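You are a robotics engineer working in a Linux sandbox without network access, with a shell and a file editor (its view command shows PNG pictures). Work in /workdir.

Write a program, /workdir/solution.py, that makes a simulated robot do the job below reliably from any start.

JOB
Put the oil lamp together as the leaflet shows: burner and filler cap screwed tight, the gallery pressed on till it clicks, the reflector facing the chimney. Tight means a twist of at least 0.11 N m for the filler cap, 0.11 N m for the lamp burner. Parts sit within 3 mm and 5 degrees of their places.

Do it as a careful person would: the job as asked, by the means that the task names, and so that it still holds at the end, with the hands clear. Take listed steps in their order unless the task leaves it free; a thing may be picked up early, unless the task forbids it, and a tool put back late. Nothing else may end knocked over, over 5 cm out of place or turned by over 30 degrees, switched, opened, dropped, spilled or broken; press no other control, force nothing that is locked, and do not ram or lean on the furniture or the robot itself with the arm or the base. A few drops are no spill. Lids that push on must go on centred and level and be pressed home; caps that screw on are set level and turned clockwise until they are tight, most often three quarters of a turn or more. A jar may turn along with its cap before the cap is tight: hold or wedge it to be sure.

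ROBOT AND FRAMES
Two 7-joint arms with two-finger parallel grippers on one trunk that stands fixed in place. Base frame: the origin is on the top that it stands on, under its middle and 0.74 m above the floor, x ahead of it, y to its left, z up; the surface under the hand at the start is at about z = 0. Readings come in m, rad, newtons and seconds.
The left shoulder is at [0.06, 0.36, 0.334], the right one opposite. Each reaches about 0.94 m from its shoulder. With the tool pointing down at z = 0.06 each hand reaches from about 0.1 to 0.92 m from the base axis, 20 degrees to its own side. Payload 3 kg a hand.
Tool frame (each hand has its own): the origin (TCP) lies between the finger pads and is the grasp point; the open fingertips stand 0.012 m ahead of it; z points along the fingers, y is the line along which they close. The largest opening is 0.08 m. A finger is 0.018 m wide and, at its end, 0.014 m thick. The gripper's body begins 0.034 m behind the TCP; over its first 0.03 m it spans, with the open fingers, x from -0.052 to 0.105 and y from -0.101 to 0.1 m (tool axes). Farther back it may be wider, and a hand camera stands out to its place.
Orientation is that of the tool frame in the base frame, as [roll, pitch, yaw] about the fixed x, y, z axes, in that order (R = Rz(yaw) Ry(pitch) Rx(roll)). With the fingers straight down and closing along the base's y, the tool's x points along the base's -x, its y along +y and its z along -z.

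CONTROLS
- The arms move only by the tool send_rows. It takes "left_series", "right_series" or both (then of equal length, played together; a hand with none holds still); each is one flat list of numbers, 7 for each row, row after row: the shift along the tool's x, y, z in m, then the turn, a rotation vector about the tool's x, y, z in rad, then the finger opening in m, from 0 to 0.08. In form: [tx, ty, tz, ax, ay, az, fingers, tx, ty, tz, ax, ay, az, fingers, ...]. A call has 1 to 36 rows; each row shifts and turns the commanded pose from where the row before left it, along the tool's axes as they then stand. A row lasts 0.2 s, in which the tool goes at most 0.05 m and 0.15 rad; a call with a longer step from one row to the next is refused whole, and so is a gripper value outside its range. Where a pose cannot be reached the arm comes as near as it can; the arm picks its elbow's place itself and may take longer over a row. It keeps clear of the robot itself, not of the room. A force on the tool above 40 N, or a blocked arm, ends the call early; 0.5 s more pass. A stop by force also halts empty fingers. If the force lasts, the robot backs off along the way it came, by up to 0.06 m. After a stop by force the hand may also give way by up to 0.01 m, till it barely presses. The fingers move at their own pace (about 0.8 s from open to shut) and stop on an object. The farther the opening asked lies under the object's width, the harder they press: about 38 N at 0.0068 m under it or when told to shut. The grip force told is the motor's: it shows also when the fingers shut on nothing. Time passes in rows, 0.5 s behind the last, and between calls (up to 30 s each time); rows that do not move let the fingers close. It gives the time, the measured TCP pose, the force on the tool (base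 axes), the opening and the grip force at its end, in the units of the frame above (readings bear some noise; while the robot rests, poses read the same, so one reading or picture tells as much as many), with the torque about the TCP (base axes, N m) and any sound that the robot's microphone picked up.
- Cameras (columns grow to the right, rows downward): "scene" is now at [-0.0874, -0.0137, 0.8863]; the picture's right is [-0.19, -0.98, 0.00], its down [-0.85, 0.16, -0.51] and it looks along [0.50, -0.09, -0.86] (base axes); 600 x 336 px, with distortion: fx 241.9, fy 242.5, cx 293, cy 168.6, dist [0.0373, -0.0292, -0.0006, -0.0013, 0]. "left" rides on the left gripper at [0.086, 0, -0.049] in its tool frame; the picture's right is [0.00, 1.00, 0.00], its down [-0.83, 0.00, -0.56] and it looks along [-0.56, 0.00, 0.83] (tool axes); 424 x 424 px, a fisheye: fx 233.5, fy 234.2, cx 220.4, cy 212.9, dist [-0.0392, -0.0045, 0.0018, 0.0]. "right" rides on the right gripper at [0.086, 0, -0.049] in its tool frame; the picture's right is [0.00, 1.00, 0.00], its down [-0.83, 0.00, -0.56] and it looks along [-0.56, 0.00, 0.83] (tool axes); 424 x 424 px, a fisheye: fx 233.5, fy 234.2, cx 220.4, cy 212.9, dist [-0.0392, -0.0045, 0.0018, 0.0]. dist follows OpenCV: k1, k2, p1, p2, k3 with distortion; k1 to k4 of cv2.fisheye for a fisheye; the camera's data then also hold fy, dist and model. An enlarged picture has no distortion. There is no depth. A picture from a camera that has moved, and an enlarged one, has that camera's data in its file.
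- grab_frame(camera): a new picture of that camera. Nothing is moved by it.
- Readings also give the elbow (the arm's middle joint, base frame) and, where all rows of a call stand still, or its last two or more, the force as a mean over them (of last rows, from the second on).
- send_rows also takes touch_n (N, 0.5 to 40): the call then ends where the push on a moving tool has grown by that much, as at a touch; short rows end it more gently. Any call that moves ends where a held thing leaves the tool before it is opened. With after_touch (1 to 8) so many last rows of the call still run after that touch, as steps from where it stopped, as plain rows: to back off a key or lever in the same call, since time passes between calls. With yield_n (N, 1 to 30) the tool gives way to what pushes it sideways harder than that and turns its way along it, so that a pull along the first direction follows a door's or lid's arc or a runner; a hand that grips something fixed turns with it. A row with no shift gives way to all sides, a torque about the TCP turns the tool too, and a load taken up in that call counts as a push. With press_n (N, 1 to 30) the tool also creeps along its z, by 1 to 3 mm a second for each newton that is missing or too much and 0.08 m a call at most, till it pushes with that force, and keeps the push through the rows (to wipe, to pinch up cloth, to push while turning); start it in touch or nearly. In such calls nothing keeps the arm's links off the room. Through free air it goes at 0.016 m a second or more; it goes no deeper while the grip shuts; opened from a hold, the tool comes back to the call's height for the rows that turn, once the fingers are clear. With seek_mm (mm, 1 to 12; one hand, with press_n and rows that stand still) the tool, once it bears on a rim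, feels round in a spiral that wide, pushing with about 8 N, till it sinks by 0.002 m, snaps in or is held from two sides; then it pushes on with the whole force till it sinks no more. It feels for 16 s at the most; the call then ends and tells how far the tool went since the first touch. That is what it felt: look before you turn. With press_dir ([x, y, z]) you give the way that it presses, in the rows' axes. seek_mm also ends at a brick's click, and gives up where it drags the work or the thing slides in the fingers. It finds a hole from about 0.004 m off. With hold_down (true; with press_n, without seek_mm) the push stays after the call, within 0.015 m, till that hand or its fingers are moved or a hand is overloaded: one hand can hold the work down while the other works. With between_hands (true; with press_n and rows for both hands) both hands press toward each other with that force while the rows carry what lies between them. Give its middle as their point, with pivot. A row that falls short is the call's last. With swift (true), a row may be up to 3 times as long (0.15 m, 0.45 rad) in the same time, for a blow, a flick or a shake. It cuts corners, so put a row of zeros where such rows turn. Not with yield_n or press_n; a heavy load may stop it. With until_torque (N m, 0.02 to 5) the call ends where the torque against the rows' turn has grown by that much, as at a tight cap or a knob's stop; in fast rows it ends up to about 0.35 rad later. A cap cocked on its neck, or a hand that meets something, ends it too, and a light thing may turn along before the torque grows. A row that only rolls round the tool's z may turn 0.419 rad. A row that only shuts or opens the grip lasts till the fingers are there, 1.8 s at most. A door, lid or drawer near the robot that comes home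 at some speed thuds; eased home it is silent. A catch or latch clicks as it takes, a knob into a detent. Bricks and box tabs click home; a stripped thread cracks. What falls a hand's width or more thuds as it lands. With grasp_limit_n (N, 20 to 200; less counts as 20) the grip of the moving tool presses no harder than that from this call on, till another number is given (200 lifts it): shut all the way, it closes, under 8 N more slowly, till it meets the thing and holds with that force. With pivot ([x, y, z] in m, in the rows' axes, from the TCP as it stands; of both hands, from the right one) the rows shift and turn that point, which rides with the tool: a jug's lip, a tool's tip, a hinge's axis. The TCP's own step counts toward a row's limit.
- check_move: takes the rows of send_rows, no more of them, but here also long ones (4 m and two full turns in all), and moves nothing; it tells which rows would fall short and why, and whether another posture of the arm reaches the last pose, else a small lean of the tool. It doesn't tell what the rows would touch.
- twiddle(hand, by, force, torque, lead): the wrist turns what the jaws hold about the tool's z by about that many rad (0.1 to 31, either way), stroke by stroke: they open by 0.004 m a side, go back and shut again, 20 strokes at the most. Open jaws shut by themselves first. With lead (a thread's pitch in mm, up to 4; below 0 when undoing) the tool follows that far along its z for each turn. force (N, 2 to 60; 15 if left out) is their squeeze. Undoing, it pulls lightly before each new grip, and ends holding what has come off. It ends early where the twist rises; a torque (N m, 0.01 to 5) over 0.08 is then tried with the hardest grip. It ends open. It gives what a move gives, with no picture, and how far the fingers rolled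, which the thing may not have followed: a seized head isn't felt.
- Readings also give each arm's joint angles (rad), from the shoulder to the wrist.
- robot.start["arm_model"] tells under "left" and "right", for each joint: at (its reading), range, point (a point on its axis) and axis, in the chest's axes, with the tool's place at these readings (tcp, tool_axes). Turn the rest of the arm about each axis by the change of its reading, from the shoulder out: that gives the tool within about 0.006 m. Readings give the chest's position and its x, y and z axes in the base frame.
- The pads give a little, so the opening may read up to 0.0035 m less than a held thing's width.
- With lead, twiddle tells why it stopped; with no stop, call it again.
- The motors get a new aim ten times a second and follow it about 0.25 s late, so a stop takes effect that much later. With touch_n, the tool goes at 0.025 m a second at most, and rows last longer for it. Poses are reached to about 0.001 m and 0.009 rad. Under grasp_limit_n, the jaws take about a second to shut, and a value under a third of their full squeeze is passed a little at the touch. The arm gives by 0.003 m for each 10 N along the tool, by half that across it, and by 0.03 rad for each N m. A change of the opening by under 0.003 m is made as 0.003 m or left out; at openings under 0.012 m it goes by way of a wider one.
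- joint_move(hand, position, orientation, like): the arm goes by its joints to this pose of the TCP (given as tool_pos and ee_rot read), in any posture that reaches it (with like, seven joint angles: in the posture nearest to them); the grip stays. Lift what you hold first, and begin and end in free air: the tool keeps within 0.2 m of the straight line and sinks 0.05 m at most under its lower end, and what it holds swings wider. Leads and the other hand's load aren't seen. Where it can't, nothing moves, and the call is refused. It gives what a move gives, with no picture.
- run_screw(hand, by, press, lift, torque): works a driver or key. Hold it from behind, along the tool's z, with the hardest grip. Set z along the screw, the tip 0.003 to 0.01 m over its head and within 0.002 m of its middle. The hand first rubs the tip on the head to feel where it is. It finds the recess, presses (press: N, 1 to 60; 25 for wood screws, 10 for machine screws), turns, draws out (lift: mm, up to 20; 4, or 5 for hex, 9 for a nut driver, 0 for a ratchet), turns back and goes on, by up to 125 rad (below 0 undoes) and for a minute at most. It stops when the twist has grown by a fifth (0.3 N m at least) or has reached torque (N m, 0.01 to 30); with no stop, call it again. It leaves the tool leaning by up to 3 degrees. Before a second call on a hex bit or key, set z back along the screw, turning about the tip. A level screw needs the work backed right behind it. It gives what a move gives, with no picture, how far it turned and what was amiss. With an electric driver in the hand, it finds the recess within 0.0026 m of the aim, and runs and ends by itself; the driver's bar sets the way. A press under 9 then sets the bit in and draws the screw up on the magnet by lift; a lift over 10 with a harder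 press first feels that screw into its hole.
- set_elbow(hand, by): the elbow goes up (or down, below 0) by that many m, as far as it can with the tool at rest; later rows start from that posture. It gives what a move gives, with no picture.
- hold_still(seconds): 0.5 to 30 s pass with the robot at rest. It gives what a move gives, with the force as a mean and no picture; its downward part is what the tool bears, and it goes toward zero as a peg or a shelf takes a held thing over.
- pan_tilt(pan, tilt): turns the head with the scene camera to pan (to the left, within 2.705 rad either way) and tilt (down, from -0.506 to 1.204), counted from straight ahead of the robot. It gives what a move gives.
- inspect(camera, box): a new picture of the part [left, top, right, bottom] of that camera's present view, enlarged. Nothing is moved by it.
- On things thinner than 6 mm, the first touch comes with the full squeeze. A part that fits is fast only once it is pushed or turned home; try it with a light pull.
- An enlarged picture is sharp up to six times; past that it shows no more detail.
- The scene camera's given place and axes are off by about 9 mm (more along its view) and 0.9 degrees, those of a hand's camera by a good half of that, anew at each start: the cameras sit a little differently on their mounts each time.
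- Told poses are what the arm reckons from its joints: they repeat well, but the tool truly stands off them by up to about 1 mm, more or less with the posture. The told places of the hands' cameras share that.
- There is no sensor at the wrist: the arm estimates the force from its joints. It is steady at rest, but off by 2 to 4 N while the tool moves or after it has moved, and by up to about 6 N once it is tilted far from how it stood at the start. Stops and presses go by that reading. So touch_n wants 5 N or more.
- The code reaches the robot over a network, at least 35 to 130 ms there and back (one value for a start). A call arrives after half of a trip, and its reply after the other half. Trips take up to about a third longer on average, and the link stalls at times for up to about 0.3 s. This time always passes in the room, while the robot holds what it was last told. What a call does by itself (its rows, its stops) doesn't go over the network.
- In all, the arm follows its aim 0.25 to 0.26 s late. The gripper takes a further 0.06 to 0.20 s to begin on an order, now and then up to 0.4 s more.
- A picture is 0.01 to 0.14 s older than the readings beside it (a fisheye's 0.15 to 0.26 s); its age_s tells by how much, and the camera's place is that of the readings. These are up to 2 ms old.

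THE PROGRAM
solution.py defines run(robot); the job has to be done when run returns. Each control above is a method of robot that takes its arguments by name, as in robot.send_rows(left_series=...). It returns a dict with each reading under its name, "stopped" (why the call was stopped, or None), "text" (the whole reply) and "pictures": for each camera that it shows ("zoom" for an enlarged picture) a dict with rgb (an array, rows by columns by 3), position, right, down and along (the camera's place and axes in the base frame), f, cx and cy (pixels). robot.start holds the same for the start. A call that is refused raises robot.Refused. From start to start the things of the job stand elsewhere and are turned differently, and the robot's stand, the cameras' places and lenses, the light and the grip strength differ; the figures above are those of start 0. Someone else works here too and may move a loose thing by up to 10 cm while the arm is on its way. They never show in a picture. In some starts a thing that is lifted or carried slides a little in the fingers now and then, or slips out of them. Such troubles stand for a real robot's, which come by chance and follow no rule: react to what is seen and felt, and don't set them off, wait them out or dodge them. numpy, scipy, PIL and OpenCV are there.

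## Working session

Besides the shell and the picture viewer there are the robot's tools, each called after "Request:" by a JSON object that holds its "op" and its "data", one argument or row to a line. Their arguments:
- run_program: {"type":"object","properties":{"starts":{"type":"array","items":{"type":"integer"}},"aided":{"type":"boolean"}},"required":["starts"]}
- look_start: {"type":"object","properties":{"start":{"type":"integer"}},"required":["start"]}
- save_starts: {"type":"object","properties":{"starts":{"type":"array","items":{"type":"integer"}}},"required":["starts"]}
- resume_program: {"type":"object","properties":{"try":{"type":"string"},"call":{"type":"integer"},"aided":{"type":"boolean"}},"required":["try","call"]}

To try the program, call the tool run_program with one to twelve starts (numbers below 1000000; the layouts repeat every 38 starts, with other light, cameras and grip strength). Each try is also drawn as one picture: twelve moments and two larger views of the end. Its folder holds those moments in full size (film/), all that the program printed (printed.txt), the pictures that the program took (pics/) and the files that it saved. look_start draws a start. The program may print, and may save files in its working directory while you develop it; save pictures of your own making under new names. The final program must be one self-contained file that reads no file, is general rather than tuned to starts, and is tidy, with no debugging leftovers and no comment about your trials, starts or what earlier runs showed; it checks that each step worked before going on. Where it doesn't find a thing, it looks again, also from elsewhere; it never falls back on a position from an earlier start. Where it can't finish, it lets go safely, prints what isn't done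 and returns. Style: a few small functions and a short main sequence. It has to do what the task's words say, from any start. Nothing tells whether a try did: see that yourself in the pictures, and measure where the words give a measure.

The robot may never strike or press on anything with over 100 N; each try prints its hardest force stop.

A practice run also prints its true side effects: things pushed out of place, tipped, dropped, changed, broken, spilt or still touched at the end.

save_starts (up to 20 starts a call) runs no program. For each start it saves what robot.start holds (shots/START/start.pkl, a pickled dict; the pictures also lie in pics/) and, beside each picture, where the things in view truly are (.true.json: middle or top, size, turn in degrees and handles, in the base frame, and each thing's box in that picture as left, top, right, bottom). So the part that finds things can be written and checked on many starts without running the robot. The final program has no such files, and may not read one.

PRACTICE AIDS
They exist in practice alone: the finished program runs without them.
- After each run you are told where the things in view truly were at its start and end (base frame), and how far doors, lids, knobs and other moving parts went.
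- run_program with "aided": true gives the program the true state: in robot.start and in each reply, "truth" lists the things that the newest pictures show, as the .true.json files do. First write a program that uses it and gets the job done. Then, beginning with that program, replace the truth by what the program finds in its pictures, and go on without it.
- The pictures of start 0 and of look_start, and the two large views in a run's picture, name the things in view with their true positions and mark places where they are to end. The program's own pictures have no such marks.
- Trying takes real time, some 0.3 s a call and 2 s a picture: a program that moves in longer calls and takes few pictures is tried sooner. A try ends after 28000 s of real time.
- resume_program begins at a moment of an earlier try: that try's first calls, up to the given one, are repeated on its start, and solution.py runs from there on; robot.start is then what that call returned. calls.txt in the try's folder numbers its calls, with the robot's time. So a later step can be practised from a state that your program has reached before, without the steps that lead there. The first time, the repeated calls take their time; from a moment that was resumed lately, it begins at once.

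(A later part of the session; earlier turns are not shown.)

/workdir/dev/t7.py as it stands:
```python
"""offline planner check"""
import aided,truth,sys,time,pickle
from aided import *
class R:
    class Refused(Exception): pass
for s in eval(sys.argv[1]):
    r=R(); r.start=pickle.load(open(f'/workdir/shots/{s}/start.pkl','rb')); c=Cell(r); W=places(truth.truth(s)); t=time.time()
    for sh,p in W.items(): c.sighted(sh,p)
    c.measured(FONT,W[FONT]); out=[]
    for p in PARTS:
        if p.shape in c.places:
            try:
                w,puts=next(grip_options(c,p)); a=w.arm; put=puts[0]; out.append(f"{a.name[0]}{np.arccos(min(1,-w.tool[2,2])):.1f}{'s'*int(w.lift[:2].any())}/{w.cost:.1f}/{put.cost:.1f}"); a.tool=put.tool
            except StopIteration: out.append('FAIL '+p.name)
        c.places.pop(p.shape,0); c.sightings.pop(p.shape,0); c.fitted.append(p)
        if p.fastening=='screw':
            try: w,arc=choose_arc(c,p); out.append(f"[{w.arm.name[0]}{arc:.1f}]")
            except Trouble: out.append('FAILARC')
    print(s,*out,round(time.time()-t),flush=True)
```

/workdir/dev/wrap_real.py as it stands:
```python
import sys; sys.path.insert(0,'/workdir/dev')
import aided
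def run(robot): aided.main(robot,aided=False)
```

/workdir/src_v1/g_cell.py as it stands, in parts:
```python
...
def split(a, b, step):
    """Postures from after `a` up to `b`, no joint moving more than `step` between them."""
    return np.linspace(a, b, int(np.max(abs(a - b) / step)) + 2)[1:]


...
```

Request:
{"op": "run_program", "data": {
  "starts": [239,240,241,242,243,244,245,246,247,248,249,250]
}}

```text
start 239: the program ran to its end; ended at 780 s after 520 calls; force stops 0; side effects: none; picture: runs/038_start239/film.png
truly, at the start (base frame, m): oil lamp font middle [0.178, -0.105, 0.056], turned -80.0 degrees; filler sieve middle [0.076, 0.22, 0.011], turned 88.0 degrees; round wick middle [0.34, 0.286, 0.045], turned -120.0 degrees; flame spreader middle [0.444, 0.061, 0.014], turned -63.0 degrees; glass chimney middle [0.264, -0.32, 0.075], turned 17.0 degrees; lamp reflector middle [0.473, -0.089, 0.097], turned -88.0 degrees; filler cap middle [0.128, 0.201, 0.013], turned 178.0 degrees; lamp burner middle [0.464, 0.292, 0.022], turned 93.0 degrees; chimney gallery middle [0.348, 0.028, 0.013], turned -114.0 degrees; lamp leaflet middle [0.659, 0.178, 0.133], turned -86.0 degrees; lamp parts rack middle [0.305, 0.226, 0.008], turned -120.0 degrees; slotted block middle [0.476, -0.089, 0.018], turned -88.0 degrees
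truly, at the end (base frame, m): oil lamp font middle [0.178, -0.106, 0.056], turned -80.0 degrees; round wick middle [0.173, -0.116, 0.071], turned -166.0 degrees; flame spreader middle [0.172, -0.116, 0.112], turned -98.0 degrees; glass chimney middle [0.173, -0.117, 0.169], turned -2.0 degrees; lamp reflector middle [0.254, -0.101, 0.111], turned -82.0 degrees; filler cap middle [0.183, -0.173, 0.079], turned -154.0 degrees; lamp burner middle [0.173, -0.116, 0.085], turned 66.0 degrees; chimney gallery middle [0.173, -0.116, 0.102], turned -142.0 degrees
wick: it has slipped from the fingers
The lamp is put together.

start 240: the program ran to its end; ended at 779 s after 524 calls; force stops 0; side effects: none; picture: runs/038_start240/film.png
truly, at the start (base frame, m): oil lamp font middle [0.34, -0.078, 0.056], turned -170.0 degrees; filler sieve middle [0.176, 0.265, 0.011], turned 17.0 degrees; round wick middle [0.281, 0.329, 0.045], turned -92.0 degrees; flame spreader middle [0.219, 0.079, 0.014], turned -166.0 degrees; glass chimney middle [0.348, -0.391, 0.075], turned -29.0 degrees; lamp reflector middle [0.337, -0.274, 0.097], turned -79.0 degrees; filler cap middle [0.383, 0.085, 0.013], turned 174.0 degrees; lamp burner middle [0.109, 0.16, 0.022], turned -22.0 degrees; chimney gallery middle [0.137, 0.032, 0.013], turned 98.0 degrees; slotted block middle [0.34, -0.273, 0.018], turned -79.0 degrees; lamp leaflet middle [0.635, -0.069, 0.133], turned -108.0 degrees; lamp parts rack middle [0.278, 0.259, 0.008], turned -92.0 degrees
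truly, at the end (base frame, m): oil lamp font middle [0.339, -0.078, 0.056], turned -170.0 degrees; round wick middle [0.328, -0.073, 0.071], turned -49.0 degrees; flame spreader middle [0.329, -0.073, 0.112], turned 174.0 degrees; glass chimney middle [0.329, -0.073, 0.169], turned -12.0 degrees; lamp reflector middle [0.343, -0.152, 0.11], turned -170.0 degrees; filler cap middle [0.272, -0.083, 0.079], turned 141.0 degrees; lamp burner middle [0.329, -0.073, 0.085], turned -123.0 degrees; chimney gallery middle [0.329, -0.073, 0.102], turned -13.0 degrees
The lamp is put together.

start 241: the program ran to its end; ended at 688 s after 479 calls; force stops 0; side effects: none; picture: runs/038_start241/film.png
truly, at the start (base frame, m): oil lamp font middle [0.298, 0.01, 0.056], turned 82.0 degrees; filler sieve middle [0.461, 0.296, 0.011], turned -144.0 degrees; round wick middle [0.28, 0.295, 0.045], turned -87.0 degrees; flame spreader middle [0.543, 0.251, 0.014], turned 100.0 degrees; glass chimney middle [0.224, -0.273, 0.075], turned 35.0 degrees; lamp reflector middle [0.403, -0.257, 0.097], turned -74.0 degrees; filler cap middle [0.367, 0.179, 0.013], turned 149.0 degrees; lamp burner middle [0.268, 0.465, 0.022], turned 48.0 degrees; chimney gallery middle [0.272, -0.15, 0.013], turned 57.0 degrees; lamp leaflet middle [0.587, -0.105, 0.133], turned -91.0 degrees; slotted block middle [0.406, -0.256, 0.018], turned -74.0 degrees; lamp parts rack middle [0.284, 0.225, 0.008], turned -87.0 degrees
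truly, at the end (base frame, m): oil lamp font middle [0.298, 0.009, 0.056], turned 82.0 degrees; filler sieve middle [0.315, 0.075, 0.076], turned -159.0 degrees; round wick middle [0.307, 0.018, 0.071], turned 60.0 degrees; flame spreader middle [0.307, 0.018, 0.112], turned 54.0 degrees; glass chimney middle [0.307, 0.018, 0.169], turned 12.0 degrees; lamp reflector middle [0.225, 0.029, 0.111], turned 82.0 degrees; filler cap middle [0.315, 0.075, 0.079], turned 39.0 degrees; lamp burner middle [0.307, 0.018, 0.085], turned 132.0 degrees; chimney gallery middle [0.307, 0.018, 0.102], turned -147.0 degrees
The lamp is put together.

start 242: the program ran to its end; ended at 369 s after 189 calls; force stops 0; side effects: none; picture: runs/038_start242/film.png
truly, at the start (base frame, m): oil lamp font middle [0.309, -0.077, 0.056], turned -88.0 degrees; filler sieve middle [0.538, 0.312, 0.011], turned -52.0 degrees; round wick middle [0.345, 0.332, 0.045], turned -87.0 degrees; flame spreader middle [0.492, -0.009, 0.014], turned -127.0 degrees; glass chimney middle [0.224, -0.284, 0.075], turned -99.0 degrees; lamp reflector middle [0.396, -0.274, 0.097], turned -70.0 degrees; filler cap middle [0.113, -0.118, 0.013], turned -12.0 degrees; lamp burner middle [0.241, 0.166, 0.022], turned -5.0 degrees; chimney gallery middle [0.463, -0.073, 0.013], turned 101.0 degrees; lamp leaflet middle [0.636, -0.01, 0.133], turned -86.0 degrees; slotted block middle [0.399, -0.273, 0.018], turned -70.0 degrees; lamp parts rack middle [0.349, 0.262, 0.008], turned -87.0 degrees
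truly, at the end (base frame, m): oil lamp font middle [0.309, -0.077, 0.056], turned -88.0 degrees; filler sieve middle [0.304, -0.145, 0.076], turned -160.0 degrees; round wick middle [0.345, 0.332, 0.045], turned -87.0 degrees; flame spreader middle [0.492, -0.009, 0.014], turned -127.0 degrees; glass chimney middle [0.224, -0.284, 0.075], turned -99.0 degrees; lamp reflector middle [0.396, -0.274, 0.097], turned -70.0 degrees; filler cap middle [0.304, -0.145, 0.085], turned -39.0 degrees; lamp burner middle [0.241, 0.166, 0.022], turned -5.0 degrees; chimney gallery middle [0.463, -0.073, 0.013], turned 101.0 degrees
filler sieve: the fingers missed it
filler cap: it has slipped from the fingers
filler cap: there is no room to turn it
filler cap: there is no room to turn it
filler cap: there is no room to turn it
filler cap: there is no room to turn it
filler cap: there is no room to turn it
filler cap: there is no room to turn it
filler cap: there is no room to turn it
filler cap: there is no room to turn it
filler cap: there is no room to turn it
Not done: filler cap, wick, burner, flame spreader, gallery, chimney, reflector

start 243: the program ran to its end; ended at 780 s after 517 calls; force stops 0; side effects: none; picture: runs/038_start243/film.png
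truly, at the start (base frame, m): oil lamp font middle [0.182, 0.072, 0.056], turned -24.0 degrees; filler sieve middle [0.445, 0.289, 0.011], turned 155.0 degrees; round wick middle [0.403, 0.539, 0.045], turned -96.0 degrees; flame spreader middle [0.19, 0.411, 0.014], turned -108.0 degrees; glass chimney middle [0.173, -0.175, 0.075], turned -39.0 degrees; lamp reflector middle [0.335, -0.129, 0.097], turned -61.0 degrees; filler cap middle [0.343, 0.268, 0.013], turned 115.0 degrees; lamp burner middle [0.229, 0.326, 0.022], turned -178.0 degrees; chimney gallery middle [0.441, -0.007, 0.013], turned 89.0 degrees; lamp parts rack middle [0.396, 0.469, 0.008], turned -96.0 degrees; lamp leaflet middle [0.652, 0.21, 0.133], turned -94.0 degrees; slotted block middle [0.338, -0.128, 0.018], turned -61.0 degrees
truly, at the end (base frame, m): oil lamp font middle [0.183, 0.072, 0.056], turned -24.0 degrees; filler sieve middle [0.242, 0.037, 0.076], turned -117.0 degrees; round wick middle [0.19, 0.062, 0.071], turned 174.0 degrees; flame spreader middle [0.189, 0.062, 0.112], turned -35.0 degrees; glass chimney middle [0.189, 0.061, 0.169], turned -18.0 degrees; lamp reflector middle [0.223, 0.136, 0.11], turned -23.0 degrees; filler cap middle [0.242, 0.038, 0.079], turned 132.0 degrees; lamp burner middle [0.189, 0.061, 0.085], turned -73.0 degrees; chimney gallery middle [0.189, 0.061, 0.102], turned 59.0 degrees
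filler cap: it has slipped from the fingers
The lamp is put together.

start 244: the program ran to its end; ended at 975 s after 613 calls; force stops 1, the hardest at 40 N; side effects: none; picture: runs/038_start244/film.png
truly, at the start (base frame, m): oil lamp font middle [0.273, 0.084, 0.056], turned 72.0 degrees; filler sieve middle [0.506, 0.461, 0.011], turned -153.0 degrees; round wick middle [0.331, 0.426, 0.045], turned -91.0 degrees; flame spreader middle [0.397, 0.414, 0.014], turned 49.0 degrees; glass chimney middle [0.233, -0.223, 0.075], turned 155.0 degrees; lamp reflector middle [0.499, -0.142, 0.097], turned -62.0 degrees; filler cap middle [0.031, 0.169, 0.013], turned 38.0 degrees; lamp burner middle [0.479, 0.269, 0.022], turned -79.0 degrees; chimney gallery middle [0.403, -0.226, 0.013], turned 84.0 degrees; slotted block middle [0.502, -0.14, 0.018], turned -62.0 degrees; lamp leaflet middle [0.648, 0.183, 0.133], turned -96.0 degrees; lamp parts rack middle [0.329, 0.356, 0.008], turned -91.0 degrees
truly, at the end (base frame, m): oil lamp font middle [0.274, 0.081, 0.056], turned 69.0 degrees; filler sieve middle [0.305, 0.141, 0.076], turned 140.0 degrees; round wick middle [0.284, 0.087, 0.071], turned -162.0 degrees; flame spreader middle [0.284, 0.088, 0.112], turned -25.0 degrees; glass chimney middle [0.283, 0.088, 0.169], turned -174.0 degrees; lamp reflector middle [0.206, 0.117, 0.111], turned 69.0 degrees; filler cap middle [0.305, 0.141, 0.079], turned 110.0 degrees; lamp burner middle [0.284, 0.087, 0.085], turned -35.0 degrees; chimney gallery middle [0.284, 0.087, 0.102], turned 153.0 degrees
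filler cap: the fingers missed it
The lamp is put together.

start 245: the program ran to its end; ended at 928 s after 569 calls; force stops 0; side effects: none; picture: runs/038_start245/film.png
truly, at the start (base frame, m): oil lamp font middle [0.19, 0.099, 0.056], turned -132.0 degrees; filler sieve middle [0.293, 0.489, 0.011], turned -26.0 degrees; round wick middle [0.306, 0.41, 0.045], turned -100.0 degrees; flame spreader middle [0.529, 0.351, 0.014], turned -34.0 degrees; glass chimney middle [0.179, -0.203, 0.075], turned 47.0 degrees; lamp reflector middle [0.362, -0.118, 0.097], turned -107.0 degrees; filler cap middle [0.485, 0.107, 0.013], turned 75.0 degrees; lamp burner middle [0.432, 0.471, 0.022], turned 10.0 degrees; chimney gallery middle [0.367, 0.023, 0.013], turned 85.0 degrees; lamp leaflet middle [0.658, 0.091, 0.133], turned -101.0 degrees; slotted block middle [0.365, -0.119, 0.018], turned -107.0 degrees; lamp parts rack middle [0.293, 0.341, 0.008], turned -100.0 degrees
truly, at the end (base frame, m): oil lamp font middle [0.19, 0.098, 0.056], turned -132.0 degrees; filler sieve middle [0.14, 0.052, 0.076], turned -112.0 degrees; round wick middle [0.179, 0.096, 0.071], turned -40.0 degrees; flame spreader middle [0.179, 0.095, 0.112], turned -60.0 degrees; glass chimney middle [0.179, 0.097, 0.169], turned 99.0 degrees; lamp reflector middle [0.241, 0.041, 0.111], turned -134.0 degrees; filler cap middle [0.14, 0.052, 0.079], turned 105.0 degrees; lamp burner middle [0.179, 0.095, 0.085], turned 4.0 degrees; chimney gallery middle [0.179, 0.095, 0.102], turned 126.0 degrees
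filler cap: the fingers missed it
The lamp is put together.

start 246: the program ran to its end; ended at 804 s after 536 calls; force stops 0; side effects: none; picture: runs/038_start246/film.png
truly, at the start (base frame, m): oil lamp font middle [0.369, 0.028, 0.056], turned -54.0 degrees; filler sieve middle [0.229, 0.314, 0.011], turned 166.0 degrees; round wick middle [0.404, 0.387, 0.045], turned -94.0 degrees; flame spreader middle [0.329, 0.292, 0.014], turned -86.0 degrees; glass chimney middle [0.291, -0.33, 0.075], turned -47.0 degrees; lamp reflector middle [0.515, -0.177, 0.097], turned -71.0 degrees; filler cap middle [0.494, 0.205, 0.013], turned -34.0 degrees; lamp burner middle [0.263, 0.208, 0.022], turned -126.0 degrees; chimney gallery middle [0.135, -0.035, 0.013], turned 11.0 degrees; slotted block middle [0.518, -0.176, 0.018], turned -71.0 degrees; lamp leaflet middle [0.645, 0.129, 0.133], turned -93.0 degrees; lamp parts rack middle [0.399, 0.318, 0.008], turned -94.0 degrees
truly, at the end (base frame, m): oil lamp font middle [0.369, 0.028, 0.056], turned -54.0 degrees; round wick middle [0.369, 0.016, 0.071], turned -151.0 degrees; flame spreader middle [0.37, 0.015, 0.112], turned -170.0 degrees; glass chimney middle [0.37, 0.015, 0.169], turned -15.0 degrees; lamp reflector middle [0.436, 0.065, 0.111], turned -54.0 degrees; filler cap middle [0.403, -0.031, 0.079], turned -126.0 degrees; lamp burner middle [0.369, 0.016, 0.085], turned 163.0 degrees; chimney gallery middle [0.369, 0.016, 0.102], turned 150.0 degrees
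filler sieve: the fingers missed it
The lamp is put together.

start 247: the program ran to its end; ended at 792 s after 544 calls; force stops 1, the hardest at 40 N; side effects: none; picture: runs/038_start247/film.png
truly, at the start (base frame, m): oil lamp font middle [0.277, 0.099, 0.056], turned -100.0 degrees; round wick middle [0.261, 0.451, 0.045], turned -86.0 degrees; flame spreader middle [0.414, 0.067, 0.014], turned -80.0 degrees; glass chimney middle [0.331, -0.21, 0.075], turned 30.0 degrees; lamp reflector middle [0.391, -0.075, 0.097], turned -126.0 degrees; filler cap middle [0.35, 0.49, 0.013], turned -66.0 degrees; lamp burner middle [0.103, 0.207, 0.022], turned -136.0 degrees; chimney gallery middle [0.156, -0.111, 0.013], turned -2.0 degrees; lamp leaflet middle [0.603, 0.173, 0.133], turned -95.0 degrees; slotted block middle [0.393, -0.077, 0.018], turned -126.0 degrees; lamp parts rack middle [0.266, 0.381, 0.008], turned -86.0 degrees
truly, at the end (base frame, m): oil lamp font middle [0.277, 0.099, 0.056], turned -100.0 degrees; round wick middle [0.269, 0.091, 0.071], turned -138.0 degrees; flame spreader middle [0.268, 0.091, 0.112], turned -119.0 degrees; glass chimney middle [0.269, 0.09, 0.169], turned 13.0 degrees; lamp reflector middle [0.35, 0.076, 0.111], turned -101.0 degrees; filler cap middle [0.259, 0.033, 0.079], turned 136.0 degrees; lamp burner middle [0.268, 0.091, 0.085], turned -56.0 degrees; chimney gallery middle [0.268, 0.091, 0.102], turned 87.0 degrees
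The lamp is put together.

start 248: the program ran to its end; ended at 746 s after 494 calls; force stops 0; side effects: none; picture: runs/038_start248/film.png
truly, at the start (base frame, m): oil lamp font middle [0.181, -0.049, 0.056], turned -5.0 degrees; filler sieve middle [0.429, -0.108, 0.011], turned 143.0 degrees; round wick middle [0.46, 0.198, 0.045], turned -94.0 degrees; flame spreader middle [0.371, -0.16, 0.014], turned -16.0 degrees; glass chimney middle [0.244, -0.24, 0.075], turned -96.0 degrees; lamp reflector middle [0.409, -0.414, 0.097], turned -54.0 degrees; filler cap middle [0.362, 0.163, 0.013], turned -117.0 degrees; lamp burner middle [0.346, -0.055, 0.022], turned 98.0 degrees; chimney gallery middle [0.365, -0.243, 0.013], turned -8.0 degrees; slotted block middle [0.411, -0.413, 0.018], turned -54.0 degrees; lamp leaflet middle [0.653, -0.048, 0.133], turned -89.0 degrees; lamp parts rack middle [0.456, 0.128, 0.008], turned -94.0 degrees
truly, at the end (base frame, m): oil lamp font middle [0.183, -0.047, 0.056], turned -2.0 degrees; filler sieve middle [0.249, -0.056, 0.076], turned 168.0 degrees; round wick middle [0.193, -0.054, 0.071], turned -130.0 degrees; flame spreader middle [0.192, -0.053, 0.112], turned 42.0 degrees; glass chimney middle [0.192, -0.055, 0.169], turned -90.0 degrees; lamp reflector middle [0.195, 0.03, 0.111], turned -2.0 degrees; filler cap middle [0.25, -0.056, 0.079], turned 104.0 degrees; lamp burner middle [0.192, -0.054, 0.085], turned -159.0 degrees; chimney gallery middle [0.192, -0.054, 0.102], turned 20.0 degrees
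filler sieve: the fingers missed it
The lamp is put together.

start 249: the program ran to its end; ended at 823 s after 504 calls; force stops 0; side effects: none; picture: runs/038_start249/film.png
truly, at the start (base frame, m): oil lamp font middle [0.167, -0.141, 0.056], turned -160.0 degrees; filler sieve middle [0.408, -0.056, 0.011], turned -150.0 degrees; round wick middle [0.37, 0.312, 0.045], turned -89.0 degrees; glass chimney middle [0.356, -0.192, 0.075], turned -151.0 degrees; lamp reflector middle [0.469, -0.285, 0.097], turned -103.0 degrees; filler cap middle [0.565, 0.359, 0.013], turned -33.0 degrees; lamp burner middle [0.279, 0.218, 0.022], turned -151.0 degrees; chimney gallery middle [0.359, 0.05, 0.013], turned -10.0 degrees; lamp leaflet middle [0.64, 0.088, 0.133], turned -108.0 degrees; lamp parts rack middle [0.372, 0.242, 0.008], turned -89.0 degrees; slotted block middle [0.472, -0.286, 0.018], turned -103.0 degrees
truly, at the end (base frame, m): oil lamp font middle [0.165, -0.139, 0.056], turned -162.0 degrees; filler sieve middle [0.099, -0.154, 0.076], turned -132.0 degrees; round wick middle [0.154, -0.135, 0.071], turned -50.0 degrees; flame spreader middle [0.154, -0.135, 0.112], turned 120.0 degrees; glass chimney middle [0.154, -0.135, 0.169], turned 168.0 degrees; lamp reflector middle [0.18, -0.215, 0.111], turned -162.0 degrees; filler cap middle [0.099, -0.154, 0.079], turned 90.0 degrees; lamp burner middle [0.154, -0.136, 0.085], turned 40.0 degrees; chimney gallery middle [0.154, -0.136, 0.102], turned -64.0 degrees
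The lamp is put together.

start 250: the program ran to its end; ended at 782 s after 509 calls; force stops 0; side effects: none; picture: runs/038_start250/film.png
truly, at the start (base frame, m): oil lamp font middle [0.402, -0.033, 0.056], turned 8.0 degrees; filler sieve middle [0.507, 0.096, 0.011], turned -170.0 degrees; round wick middle [0.308, 0.249, 0.045], turned -70.0 degrees; flame spreader middle [0.356, 0.45, 0.014], turned 31.0 degrees; glass chimney middle [0.259, -0.33, 0.075], turned 118.0 degrees; lamp reflector middle [0.377, -0.208, 0.097], turned -112.0 degrees; filler cap middle [0.09, 0.035, 0.013], turned -125.0 degrees; lamp burner middle [0.152, 0.131, 0.022], turned 170.0 degrees; chimney gallery middle [0.132, -0.11, 0.013], turned 44.0 degrees; lamp leaflet middle [0.675, -0.063, 0.133], turned -82.0 degrees; slotted block middle [0.38, -0.209, 0.018], turned -112.0 degrees; lamp parts rack middle [0.332, 0.183, 0.008], turned -70.0 degrees
truly, at the end (base frame, m): oil lamp font middle [0.403, -0.034, 0.056], turned 7.0 degrees; filler sieve middle [0.47, -0.033, 0.076], turned -152.0 degrees; round wick middle [0.414, -0.04, 0.071], turned -167.0 degrees; flame spreader middle [0.414, -0.04, 0.112], turned -74.0 degrees; glass chimney middle [0.414, -0.039, 0.169], turned 108.0 degrees; lamp reflector middle [0.402, 0.042, 0.111], turned 8.0 degrees; filler cap middle [0.471, -0.033, 0.079], turned -103.0 degrees; lamp burner middle [0.413, -0.04, 0.085], turned 64.0 degrees; chimney gallery middle [0.413, -0.04, 0.102], turned -159.0 degrees
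The lamp is put together.
```

View /workdir/runs/038_start242/film.png

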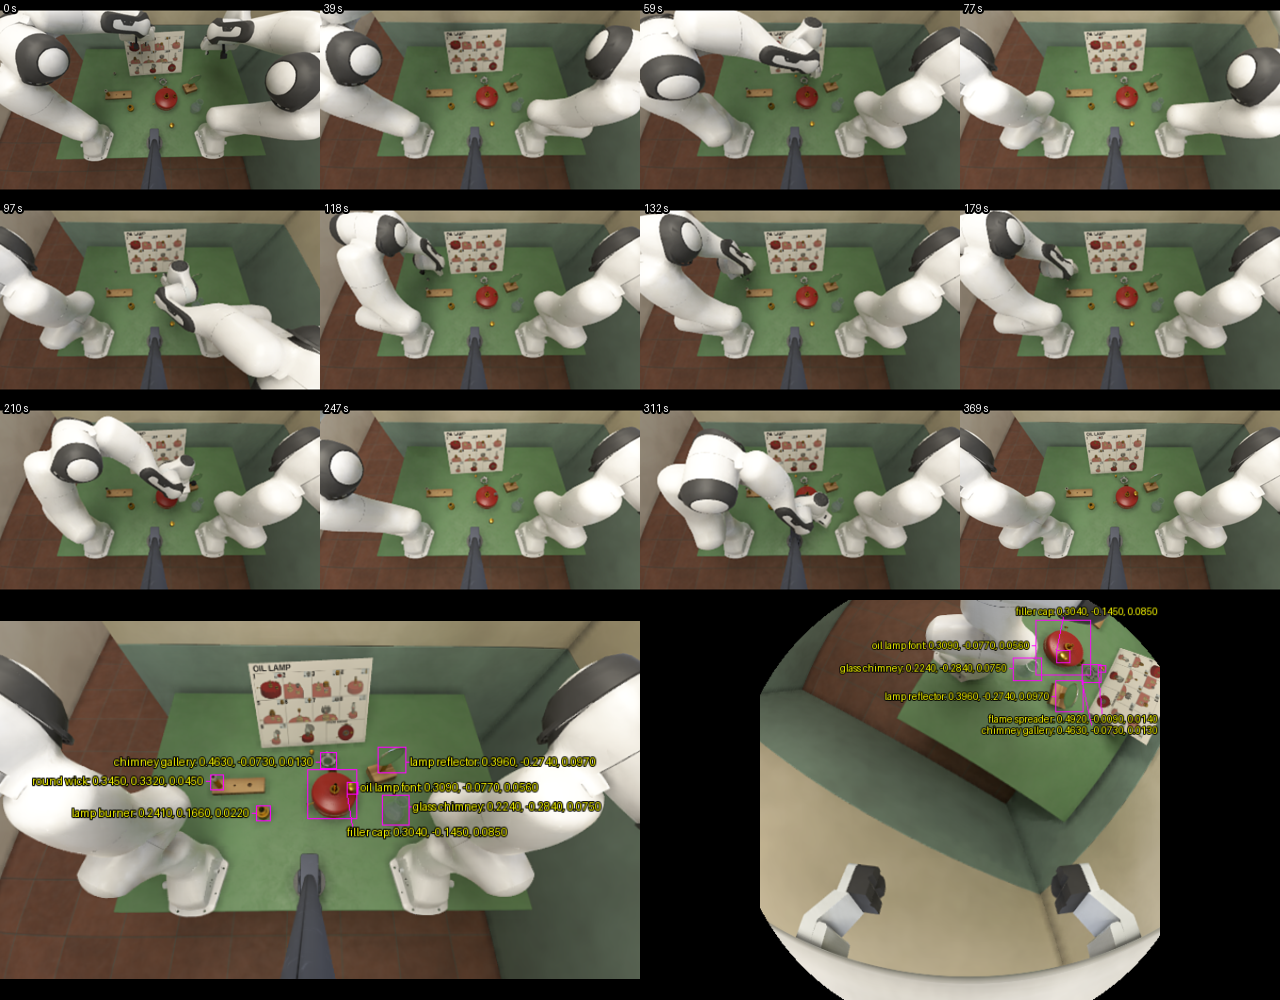

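```bash
cd /workdir; cat runs/038_start242/calls.txt | awk '{printf "%s:%s:%s ", $1,$2,substr($4,1,5)}'; echo; ls runs/038_start242/pics | tail -30; cat runs/038_start244/printed.txt
```

```text
1:1.2:send_ 2:2.3:send_ 3:3.5:joint 4:6.1:joint 5:7.1:pan_t 6:7.2:grab_ 7:7.2:inspe 8:7.3:inspe 9:7.3:inspe 10:7.4:inspe 11:7.4:inspe 12:7.5:inspe 13:7.5:inspe 14:7.6:inspe 15:7.6:inspe 16:7.7:inspe 17:7.7:inspe 18:7.8:inspe 19:39.0:joint 20:41.6:joint 21:46.5:joint 22:47.5:hold_ 23:47.6:inspe 24:53.0:joint 25:54.0:hold_ 26:54.1:inspe 27:57.7:joint 28:58.7:hold_ 29:58.8:inspe 30:62.8:joint 31:63.8:hold_ 32:63.9:inspe 33:67.9:joint 34:71.2:joint 35:74.5:joint 36:77.3:joint 37:79.7:joint 38:80.8:hold_ 39:80.8:inspe 40:86.2:joint 41:87.3:hold_ 42:87.3:inspe 43:90.5:joint 44:91.5:hold_ 45:91.6:inspe 46:96.2:joint 47:97.2:hold_ 48:97.3:inspe 49:102.0:joint 50:104.7:joint 51:106.8:joint 52:106.8:check 53:106.9:check 54:106.9:check 55:107.0:check 56:109.1:joint 57:111.1:joint 58:112.8:joint 59:113.8:hold_ 60:113.8:inspe 61:115.7:send_ 62:117.6:send_ 63:119.5:send_ 64:120.7:send_ 65:121.8:send_ 66:125.1:joint 67:126.1:hold_ 68:126.2:inspe 69:129.4:joint 70:130.4:hold_ 71:130.5:inspe 72:132.0:joint 73:133.0:hold_ 74:133.1:inspe 75:138.7:joint 76:139.8:hold_ 77:139.8:inspe 78:169.9:check 79:169.9:check 80:170.0:check 81:170.0:check 82:176.1:joint 83:177.2:hold_ 84:177.2:inspe 85:179.0:send_ 86:180.9:send_ 87:183.0:send_ 88:184.1:send_ 89:184.7:check 90:184.7:check 91:186.4:joint 92:188.9:joint 93:191.0:joint 94:192.0:hold_ 95:192.1:inspe 96:194.1:send_ 97:195.2:hold_ 98:195.2:inspe 99:195.7:inspe 100:196.3:inspe 101:198.9:send_ 102:200.0:hold_ 103:200.0:inspe 104:201.8:send_ 105:202.8:hold_ 106:202.8:inspe 107:203.5:inspe 108:204.1:inspe 109:206.8:send_ 110:208.1:send_ 111:209.2:hold_ 112:209.2:inspe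 113:209.8:inspe 114:211.6:check 115:211.6:check 116:211.6:check 117:211.7:check 118:213.2:joint 119:214.6:joint 120:215.6:hold_ 121:215.6:inspe 122:217.3:send_ 123:219.3:send_ 124:221.4:send_ 125:222.5:send_ 126:223.1:check 127:223.1:check 128:224.1:joint 129:227.7:joint 130:229.8:joint 131:232.0:joint 132:234.5:joint 133:237.0:joint 134:238.0:hold_ 135:238.1:inspe 136:241.6:joint 137:244.0:joint 138:247.2:joint 139:250.1:joint 140:251.5:joint 141:252.5:hold_ 142:252.6:inspe 143:254.6:joint 144:255.6:hold_ 145:255.7:inspe 146:259.6:joint 147:263.8:joint 148:264.8:hold_ 149:264.8:inspe 150:294.1:check 151:294.1:check 152:294.2:check 153:294.2:check 154:297.5:joint 155:302.3:joint 156:303.4:hold_ 157:303.4:inspe 158:305.1:send_ 159:307.0:send_ 160:309.5:send_ 161:310.6:send_ 162:311.2:check 163:311.2:check 164:313.6:joint 165:314.6:joint 166:315.7:hold_ 167:315.7:inspe 168:317.8:send_ 169:318.8:hold_ 170:318.9:inspe 171:319.4:inspe 172:320.0:inspe 173:322.6:send_ 174:323.6:hold_ 175:323.7:inspe 176:324.4:send_ 177:325.5:hold_ 178:325.5:inspe 179:327.5:send_ 180:329.7:send_ 181:330.7:hold_ 182:330.8:inspe 183:331.4:inspe 184:332.2:inspe 185:335.1:send_ 186:336.4:send_ 187:362.0:joint 188:365.6:joint 189:368.5:joint 
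143_zoom.json
143_zoom.png
159_zoom.json
159_zoom.png
167_zoom.json
167_zoom.png
170_zoom.json
170_zoom.png
175_zoom.json
175_zoom.png
184_zoom.json
184_zoom.png
195_zoom.json
195_zoom.png
198_zoom.json
198_zoom.png
199_zoom.json
199_zoom.png
200_zoom.json
200_zoom.png
203_zoom.json
203_zoom.png
206_zoom.json
206_zoom.png
211_zoom.json
211_zoom.png
212_zoom.json
212_zoom.png
213_zoom.json
213_zoom.png
filler cap: the fingers missed it
The lamp is put together.
```

```bash
cd /workdir/dev; cp final.py /workdir/final_038.py; python3 t7.py "(14,)"; cp wrap_real.py ../solution.py; python3 - <<'EOF'
import re
for s in (244,247):
    L=[l.split() for l in open(f'/workdir/runs/038_start{s}/calls.txt')]
    print(s,[l for l in L if len(l)>4][:10])
EOF
```

```text
14 l0.0/0.0/1.0 l0.0/2.6/0.6 [l2.1] r0.0/0.8/0.9 r0.0/0.0/0.7 [l4.2] l0.0/0.5/0.6 l0.0/1.7/0.9 l0.3/1.1/0.1 r0.9/0.4/1.3 12
244 []
247 []
```

Request:
{"op": "run_program", "data": {
  "starts": [242,244,247],
  "aided": true
}}

```text
start 242: the program ran to its end; ended at 832 s after 537 calls; force stops 0; side effects: none; picture: runs/039_start242/film.png
truly, at the start (base frame, m): oil lamp font middle [0.309, -0.077, 0.056], turned -88.0 degrees; filler sieve middle [0.538, 0.312, 0.011], turned -52.0 degrees; round wick middle [0.345, 0.332, 0.045], turned -87.0 degrees; flame spreader middle [0.492, -0.009, 0.014], turned -127.0 degrees; glass chimney middle [0.224, -0.284, 0.075], turned -99.0 degrees; lamp reflector middle [0.396, -0.274, 0.097], turned -70.0 degrees; filler cap middle [0.113, -0.118, 0.013], turned -12.0 degrees; lamp burner middle [0.241, 0.166, 0.022], turned -5.0 degrees; chimney gallery middle [0.463, -0.073, 0.013], turned 101.0 degrees; lamp leaflet middle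 [0.636, -0.01, 0.133], turned -86.0 degrees; slotted block middle [0.399, -0.273, 0.018], turned -70.0 degrees; lamp parts rack middle [0.349, 0.262, 0.008], turned -87.0 degrees
truly, at the end (base frame, m): oil lamp font middle [0.306, -0.077, 0.056], turned -88.0 degrees; filler sieve middle [0.301, -0.144, 0.076], turned -103.0 degrees; round wick middle [0.299, -0.087, 0.071], turned 95.0 degrees; flame spreader middle [0.299, -0.087, 0.112], turned 122.0 degrees; glass chimney middle [0.3, -0.087, 0.169], turned -36.0 degrees; lamp reflector middle [0.383, -0.083, 0.111], turned -88.0 degrees; filler cap middle [0.301, -0.145, 0.079], turned -171.0 degrees; lamp burner middle [0.3, -0.087, 0.085], turned -52.0 degrees; chimney gallery middle [0.3, -0.087, 0.102], turned -32.0 degrees
filler sieve: it is not as it was seen
real 2731 cpu 218 calls 537

start 244: the program ran to its end; ended at 1006 s after 630 calls; force stops 0; side effects: none; picture: runs/039_start244/film.png
truly, at the start (base frame, m): oil lamp font middle [0.273, 0.084, 0.056], turned 72.0 degrees; filler sieve middle [0.506, 0.461, 0.011], turned -153.0 degrees; round wick middle [0.331, 0.426, 0.045], turned -91.0 degrees; flame spreader middle [0.397, 0.414, 0.014], turned 49.0 degrees; glass chimney middle [0.233, -0.223, 0.075], turned 155.0 degrees; lamp reflector middle [0.499, -0.142, 0.097], turned -62.0 degrees; filler cap middle [0.031, 0.169, 0.013], turned 38.0 degrees; lamp burner middle [0.479, 0.269, 0.022], turned -79.0 degrees; chimney gallery middle [0.403, -0.226, 0.013], turned 84.0 degrees; slotted block middle [0.502, -0.14, 0.018], turned -62.0 degrees; lamp leaflet middle [0.648, 0.183, 0.133], turned -96.0 degrees; lamp parts rack middle [0.329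, 0.356, 0.008], turned -91.0 degrees
truly, at the end (base frame, m): oil lamp font middle [0.271, 0.081, 0.056], turned 72.0 degrees; filler sieve middle [0.299, 0.143, 0.076], turned 144.0 degrees; round wick middle [0.281, 0.089, 0.071], turned -154.0 degrees; flame spreader middle [0.281, 0.088, 0.112], turned -31.0 degrees; glass chimney middle [0.28, 0.089, 0.169], turned -179.0 degrees; lamp reflector middle [0.202, 0.115, 0.111], turned 69.0 degrees; filler cap middle [0.299, 0.143, 0.079], turned 121.0 degrees; lamp burner middle [0.281, 0.088, 0.085], turned -33.0 degrees; chimney gallery middle [0.281, 0.088, 0.102], turned 149.0 degrees
real 3712 cpu 237 calls 630

start 247: the program ran to its end; ended at 755 s after 504 calls; force stops 0; side effects: none; picture: runs/039_start247/film.png
truly, at the start (base frame, m): oil lamp font middle [0.277, 0.099, 0.056], turned -100.0 degrees; round wick middle [0.261, 0.451, 0.045], turned -86.0 degrees; flame spreader middle [0.414, 0.067, 0.014], turned -80.0 degrees; glass chimney middle [0.331, -0.21, 0.075], turned 30.0 degrees; lamp reflector middle [0.391, -0.075, 0.097], turned -126.0 degrees; filler cap middle [0.35, 0.49, 0.013], turned -66.0 degrees; lamp burner middle [0.103, 0.207, 0.022], turned -136.0 degrees; chimney gallery middle [0.156, -0.111, 0.013], turned -2.0 degrees; lamp leaflet middle [0.603, 0.173, 0.133], turned -95.0 degrees; slotted block middle [0.393, -0.077, 0.018], turned -126.0 degrees; lamp parts rack middle [0.266, 0.381, 0.008], turned -86.0 degrees
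truly, at the end (base frame, m): oil lamp font middle [0.277, 0.099, 0.056], turned -100.0 degrees; round wick middle [0.269, 0.09, 0.071], turned -131.0 degrees; flame spreader middle [0.268, 0.091, 0.112], turned -119.0 degrees; glass chimney middle [0.268, 0.09, 0.169], turned 13.0 degrees; lamp reflector middle [0.35, 0.076, 0.111], turned -100.0 degrees; filler cap middle [0.259, 0.033, 0.079], turned 132.0 degrees; lamp burner middle [0.268, 0.091, 0.085], turned -55.0 degrees; chimney gallery middle [0.268, 0.091, 0.102], turned 87.0 degrees
real 2571 cpu 203 calls 504
```

```bash
cd /workdir; ls runs | tail -4; head -c 200 solution.py; echo; sed -n '/^filler cap/,/^wick/p' runs/039_start242/out.txt | grep -v "wide\|near\|held" | cut -c1-170 | head -50; for s in 244 247; do sed -n '/^gallery/,/^chimney/p' runs/039_start$s/out.txt | grep -E "press|snap|seek|  in |down|rim|push" | cut -c1-170; done
```

```text
038_start250
039_start242
039_start244
039_start247
import sys; sys.path.insert(0,'/workdir/dev')
import aided
def run(robot): aided.main(robot,aided=False)

filler cap left cost 2.24 tilt 0.0 0.0 22 32 [ 0.  0. 60.] [ 0.9   0.34  0.51  2.44 -0.39  0.43 -3.36] 179.5
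  loose [ 112.24 -118.13   -0.15    0.      0.      0.  ] [-1.79 -0.18] 0.81 T[113.0, -118.0, 13.0, 0.0]
  grip 30.8
  @ 132
  aim [ 0.4  -0.86  0.07]
  aim [ 0.43  0.03 -0.18]
  in 139 [ 0.53 -0.19 11.48] [0.5 0.5 1.2] True
  seek 140 [-0.22 -0.79  5.78] [0.7 0.1 1.8] it sank and bears ag
  down [ 0.15 -1.66  5.05]
  @ 146
  arc left 2.1 [1.12 0.33 0.   2.19 0.   0.62 1.34] 227.8
  fitted [-0.16  0.    5.84  1.73 -3.18  0.  ] 0.83 T[304.0, -145.0, 85.0, 72.0]
  turn -1.88 [2.3 3.2 3.4] [-0.14  0.04 -0.03] False
  fitted [-0.09  0.11  5.47 -7.66 -4.37 -0.  ] 0.78 T[304.0, -145.0, 84.0, 71.0]
  turn -1.88 [ 0.4 -0.5  3.3] [ 0.03  0.22 -0.06] False
  fitted [-0.    0.14  4.81 -8.95 -5.51 -0.  ] 0.8 T[304.0, -145.0, 84.0, 71.0]
  turn -1.89 [1.7 1.7 4. ] [-0.15  0.34 -0.05] False
  fitted [ 0.05  0.13  4.13 -8.48 -5.83 -0.  ] 0.82 T[304.0, -145.0, 83.0, 70.0]
  turn -1.87 [-0.5 -1.6  3.3] [-0.2   0.03 -0.02] False
  fitted [ 0.04  0.17  3.5  -8.7  -5.18 -0.  ] 0.8 T[304.0, -145.0, 82.0, 69.0]
  turn -1.86 [ 1.2 -1.6  4.8] [-0.05  0.05 -0.04] False
  fitted [ 0.02  0.12  2.84 -8.35 -5.9  -0.  ] 0.8 T[304.0, -145.0, 82.0, 69.0]
  turn -1.87 [ 1.7 -2.3  1.8] [-0.26  0.16  0.02] False
  fitted [-0.01  0.2   2.07 -8.8  -6.21  0.  ] 0.81 T[304.0, -145.0, 81.0, 68.0]
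  turn -1.87 [-0.2  1.7  6.8] [-0.26  0.1  -0.02] False
  fitted [ 0.01  0.17  1.43 -8.98 -6.62 -0.  ] 0.83 T[304.0, -145.0, 80.0, 67.0]
  turn -1.87 [-1.1 -1.   5.9] [-0.12  0.26 -0.18] False
  fitted [ 0.03  0.23  0.73 -8.15 -5.45 -0.  ] 0.83 T[304.0, -145.0, 80.0, 67.0]
  twiddle 217 332.2 None
  fitted [-0.06  0.08  0.42 -9.34 -3.93 -0.  ] 0.82 T[304.0, -145.0, 79.0, 66.0]
  ! 223 354.5 None the twist at the wrist rose to the torque asked for [ 0.95  0.44  0.16  2.18 -0.14  0.53  1.11] [ 303.9 -144.5   89.3] [ 0.5 -0.1  0.8]
  twiddle 223 354.5 the twist at the wrist rose to the torque asked for
  fitted [ 0.05  0.06  0.22 -8.25 -3.02  0.  ] 0.82 T[303.0, -145.0, 79.0, 66.0]
  @ 228
wick right cost 0.8 tilt 0.0 0.0 22 19 [ 0.  0. 82.] [ 0.81  0.89  0.54  1.27 -0.47  1.1  -3.36] 367.3
  in 536 [0.21 3.46 1.3 ] [-1.5 -0.4 -1.3] True
  ! 537 878.6 snap None [ 1.07  0.27  0.04  2.41 -0.    0.45 -0.54] [281.7  85.9 103.4] [-5.8 -8.5 30.7]
  press -0.36584512073515896 [-5.8 -8.5 30.7] snap
  down [-0.13  0.85 -0.76]
  in 409 [ 0.31 -0.75  0.78] [-1.6 -0.4  7.8] True
  ! 410 634.9 snap None [ 0.9  -0.06  0.02  2.91  0.01  0.29 -0.84] [268.2  90.4 103.2] [-5.1  6.4 32. ]
  press -1.1173416840468349 [-5.1  6.4 32. ] snap
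  down [ 0.29 -0.54 -1.  ]
```

```bash
cd /workdir; python3 - <<'EOF'
for s in (244,247):
    for b in ('038','039'):
        L=[l.split() for l in open(f'/workdir/runs/{b}_start{s}/calls.txt')]
        print(b,s,len(L),' '.join(f"{l[0]}:{l[3][:4]}" for l in L if l[3] in('twiddle',)))
EOF
grep -E "^[a-z].* cost|  arc|  ! |REFUSED|locate" runs/039_start244/out.txt | cut -c1-150
```

```text
038 244 613 233:twid 239:twid 373:twid 387:twid 417:twid 439:twid 445:twid
039 244 630 176:twid 182:twid 188:twid 309:twid 355:twid 393:twid 447:twid 453:twid 459:twid
038 247 544 196:twid 202:twid 309:twid 339:twid 345:twid 351:twid 357:twid
039 247 504 186:twid 208:twid 329:twid 335:twid
  locate ['lamp leaflet', 'oil lamp font', 'slotted block', 'lamp reflector', 'lamp parts rack', 'round wick', 'glass chimney', 'lamp burner', 'chimne
filler sieve left cost 0.1 tilt 0.0 0.0 22 22 [ 0.  0. 60.] [-0.13  0.21 -0.07  2.58  0.04  0.35 -0.63] 102.4
filler cap right cost 1.57 tilt 0.6 0.6 22 32 [ 0.  0. 60.] [0.54 0.65 0.95 2.38 0.34 0.24 1.42] 155.2
  arc right 4.05 [ 0.96  0.33  0.16  2.19 -0.09  0.62 -2.86] 204.6
  ! 188 321.2 None the twist at the wrist rose to the torque asked for [ 0.52  0.53  0.58  2.15 -0.51  0.6  -1.4 ] [302.2 144.8  87.7] [-0.2  0.7 -1. 
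wick left cost 0.78 tilt 0.3 0.3 22 19 [ 0.  0. 82.] [-0.24 -0.33  0.    2.88 -0.    0.89  0.  ] 336.5
burner right cost 0.12 tilt 0.0 0.0 22 32 [ 0.  0. 60.] [ 0.99  0.93 -0.    1.24  0.    0.97  0.86] 391.0
  arc right 4.2 [ 0.96  0.17  0.14  2.39 -0.04  0.58 -2.77] 445.2
  ! 459 778.7 None the twist at the wrist rose to the torque asked for [ 0.12  0.48  0.94  2.36 -0.71  0.61 -2.22] [279.4  85.4 103.8] [ 0.1  1.1 -2.1
flame spreader left cost 0.96 tilt 0.0 0.0 22 18 [ 0.  0. 60.] [-0.16  0.    0.    2.91 -0.    0.23 -0.29] 792.6
gallery right cost 1.0 tilt 0.0 0.0 22 58 [ 0.  0. 60.] [ 0.39  0.11  0.    2.81 -0.    0.22 -0.13] 841.2
  ! 537 878.6 snap None [ 1.07  0.27  0.04  2.41 -0.    0.45 -0.54] [281.7  85.9 103.4] [-5.8 -8.5 30.7]
chimney left cost 0.15 tilt 0.0 0.0 22 42 [ 0.  0. 60.] [ 1.17  0.33  0.11  1.99 -0.05  0.82 -0.66] 899.6
reflector left cost 1.93 tilt 0.9 0.9 22 4 [ 0.  0. 60.] [ 1.24  0.29 -0.35  2.1   2.2   0.24 -2.25] 947.3
```

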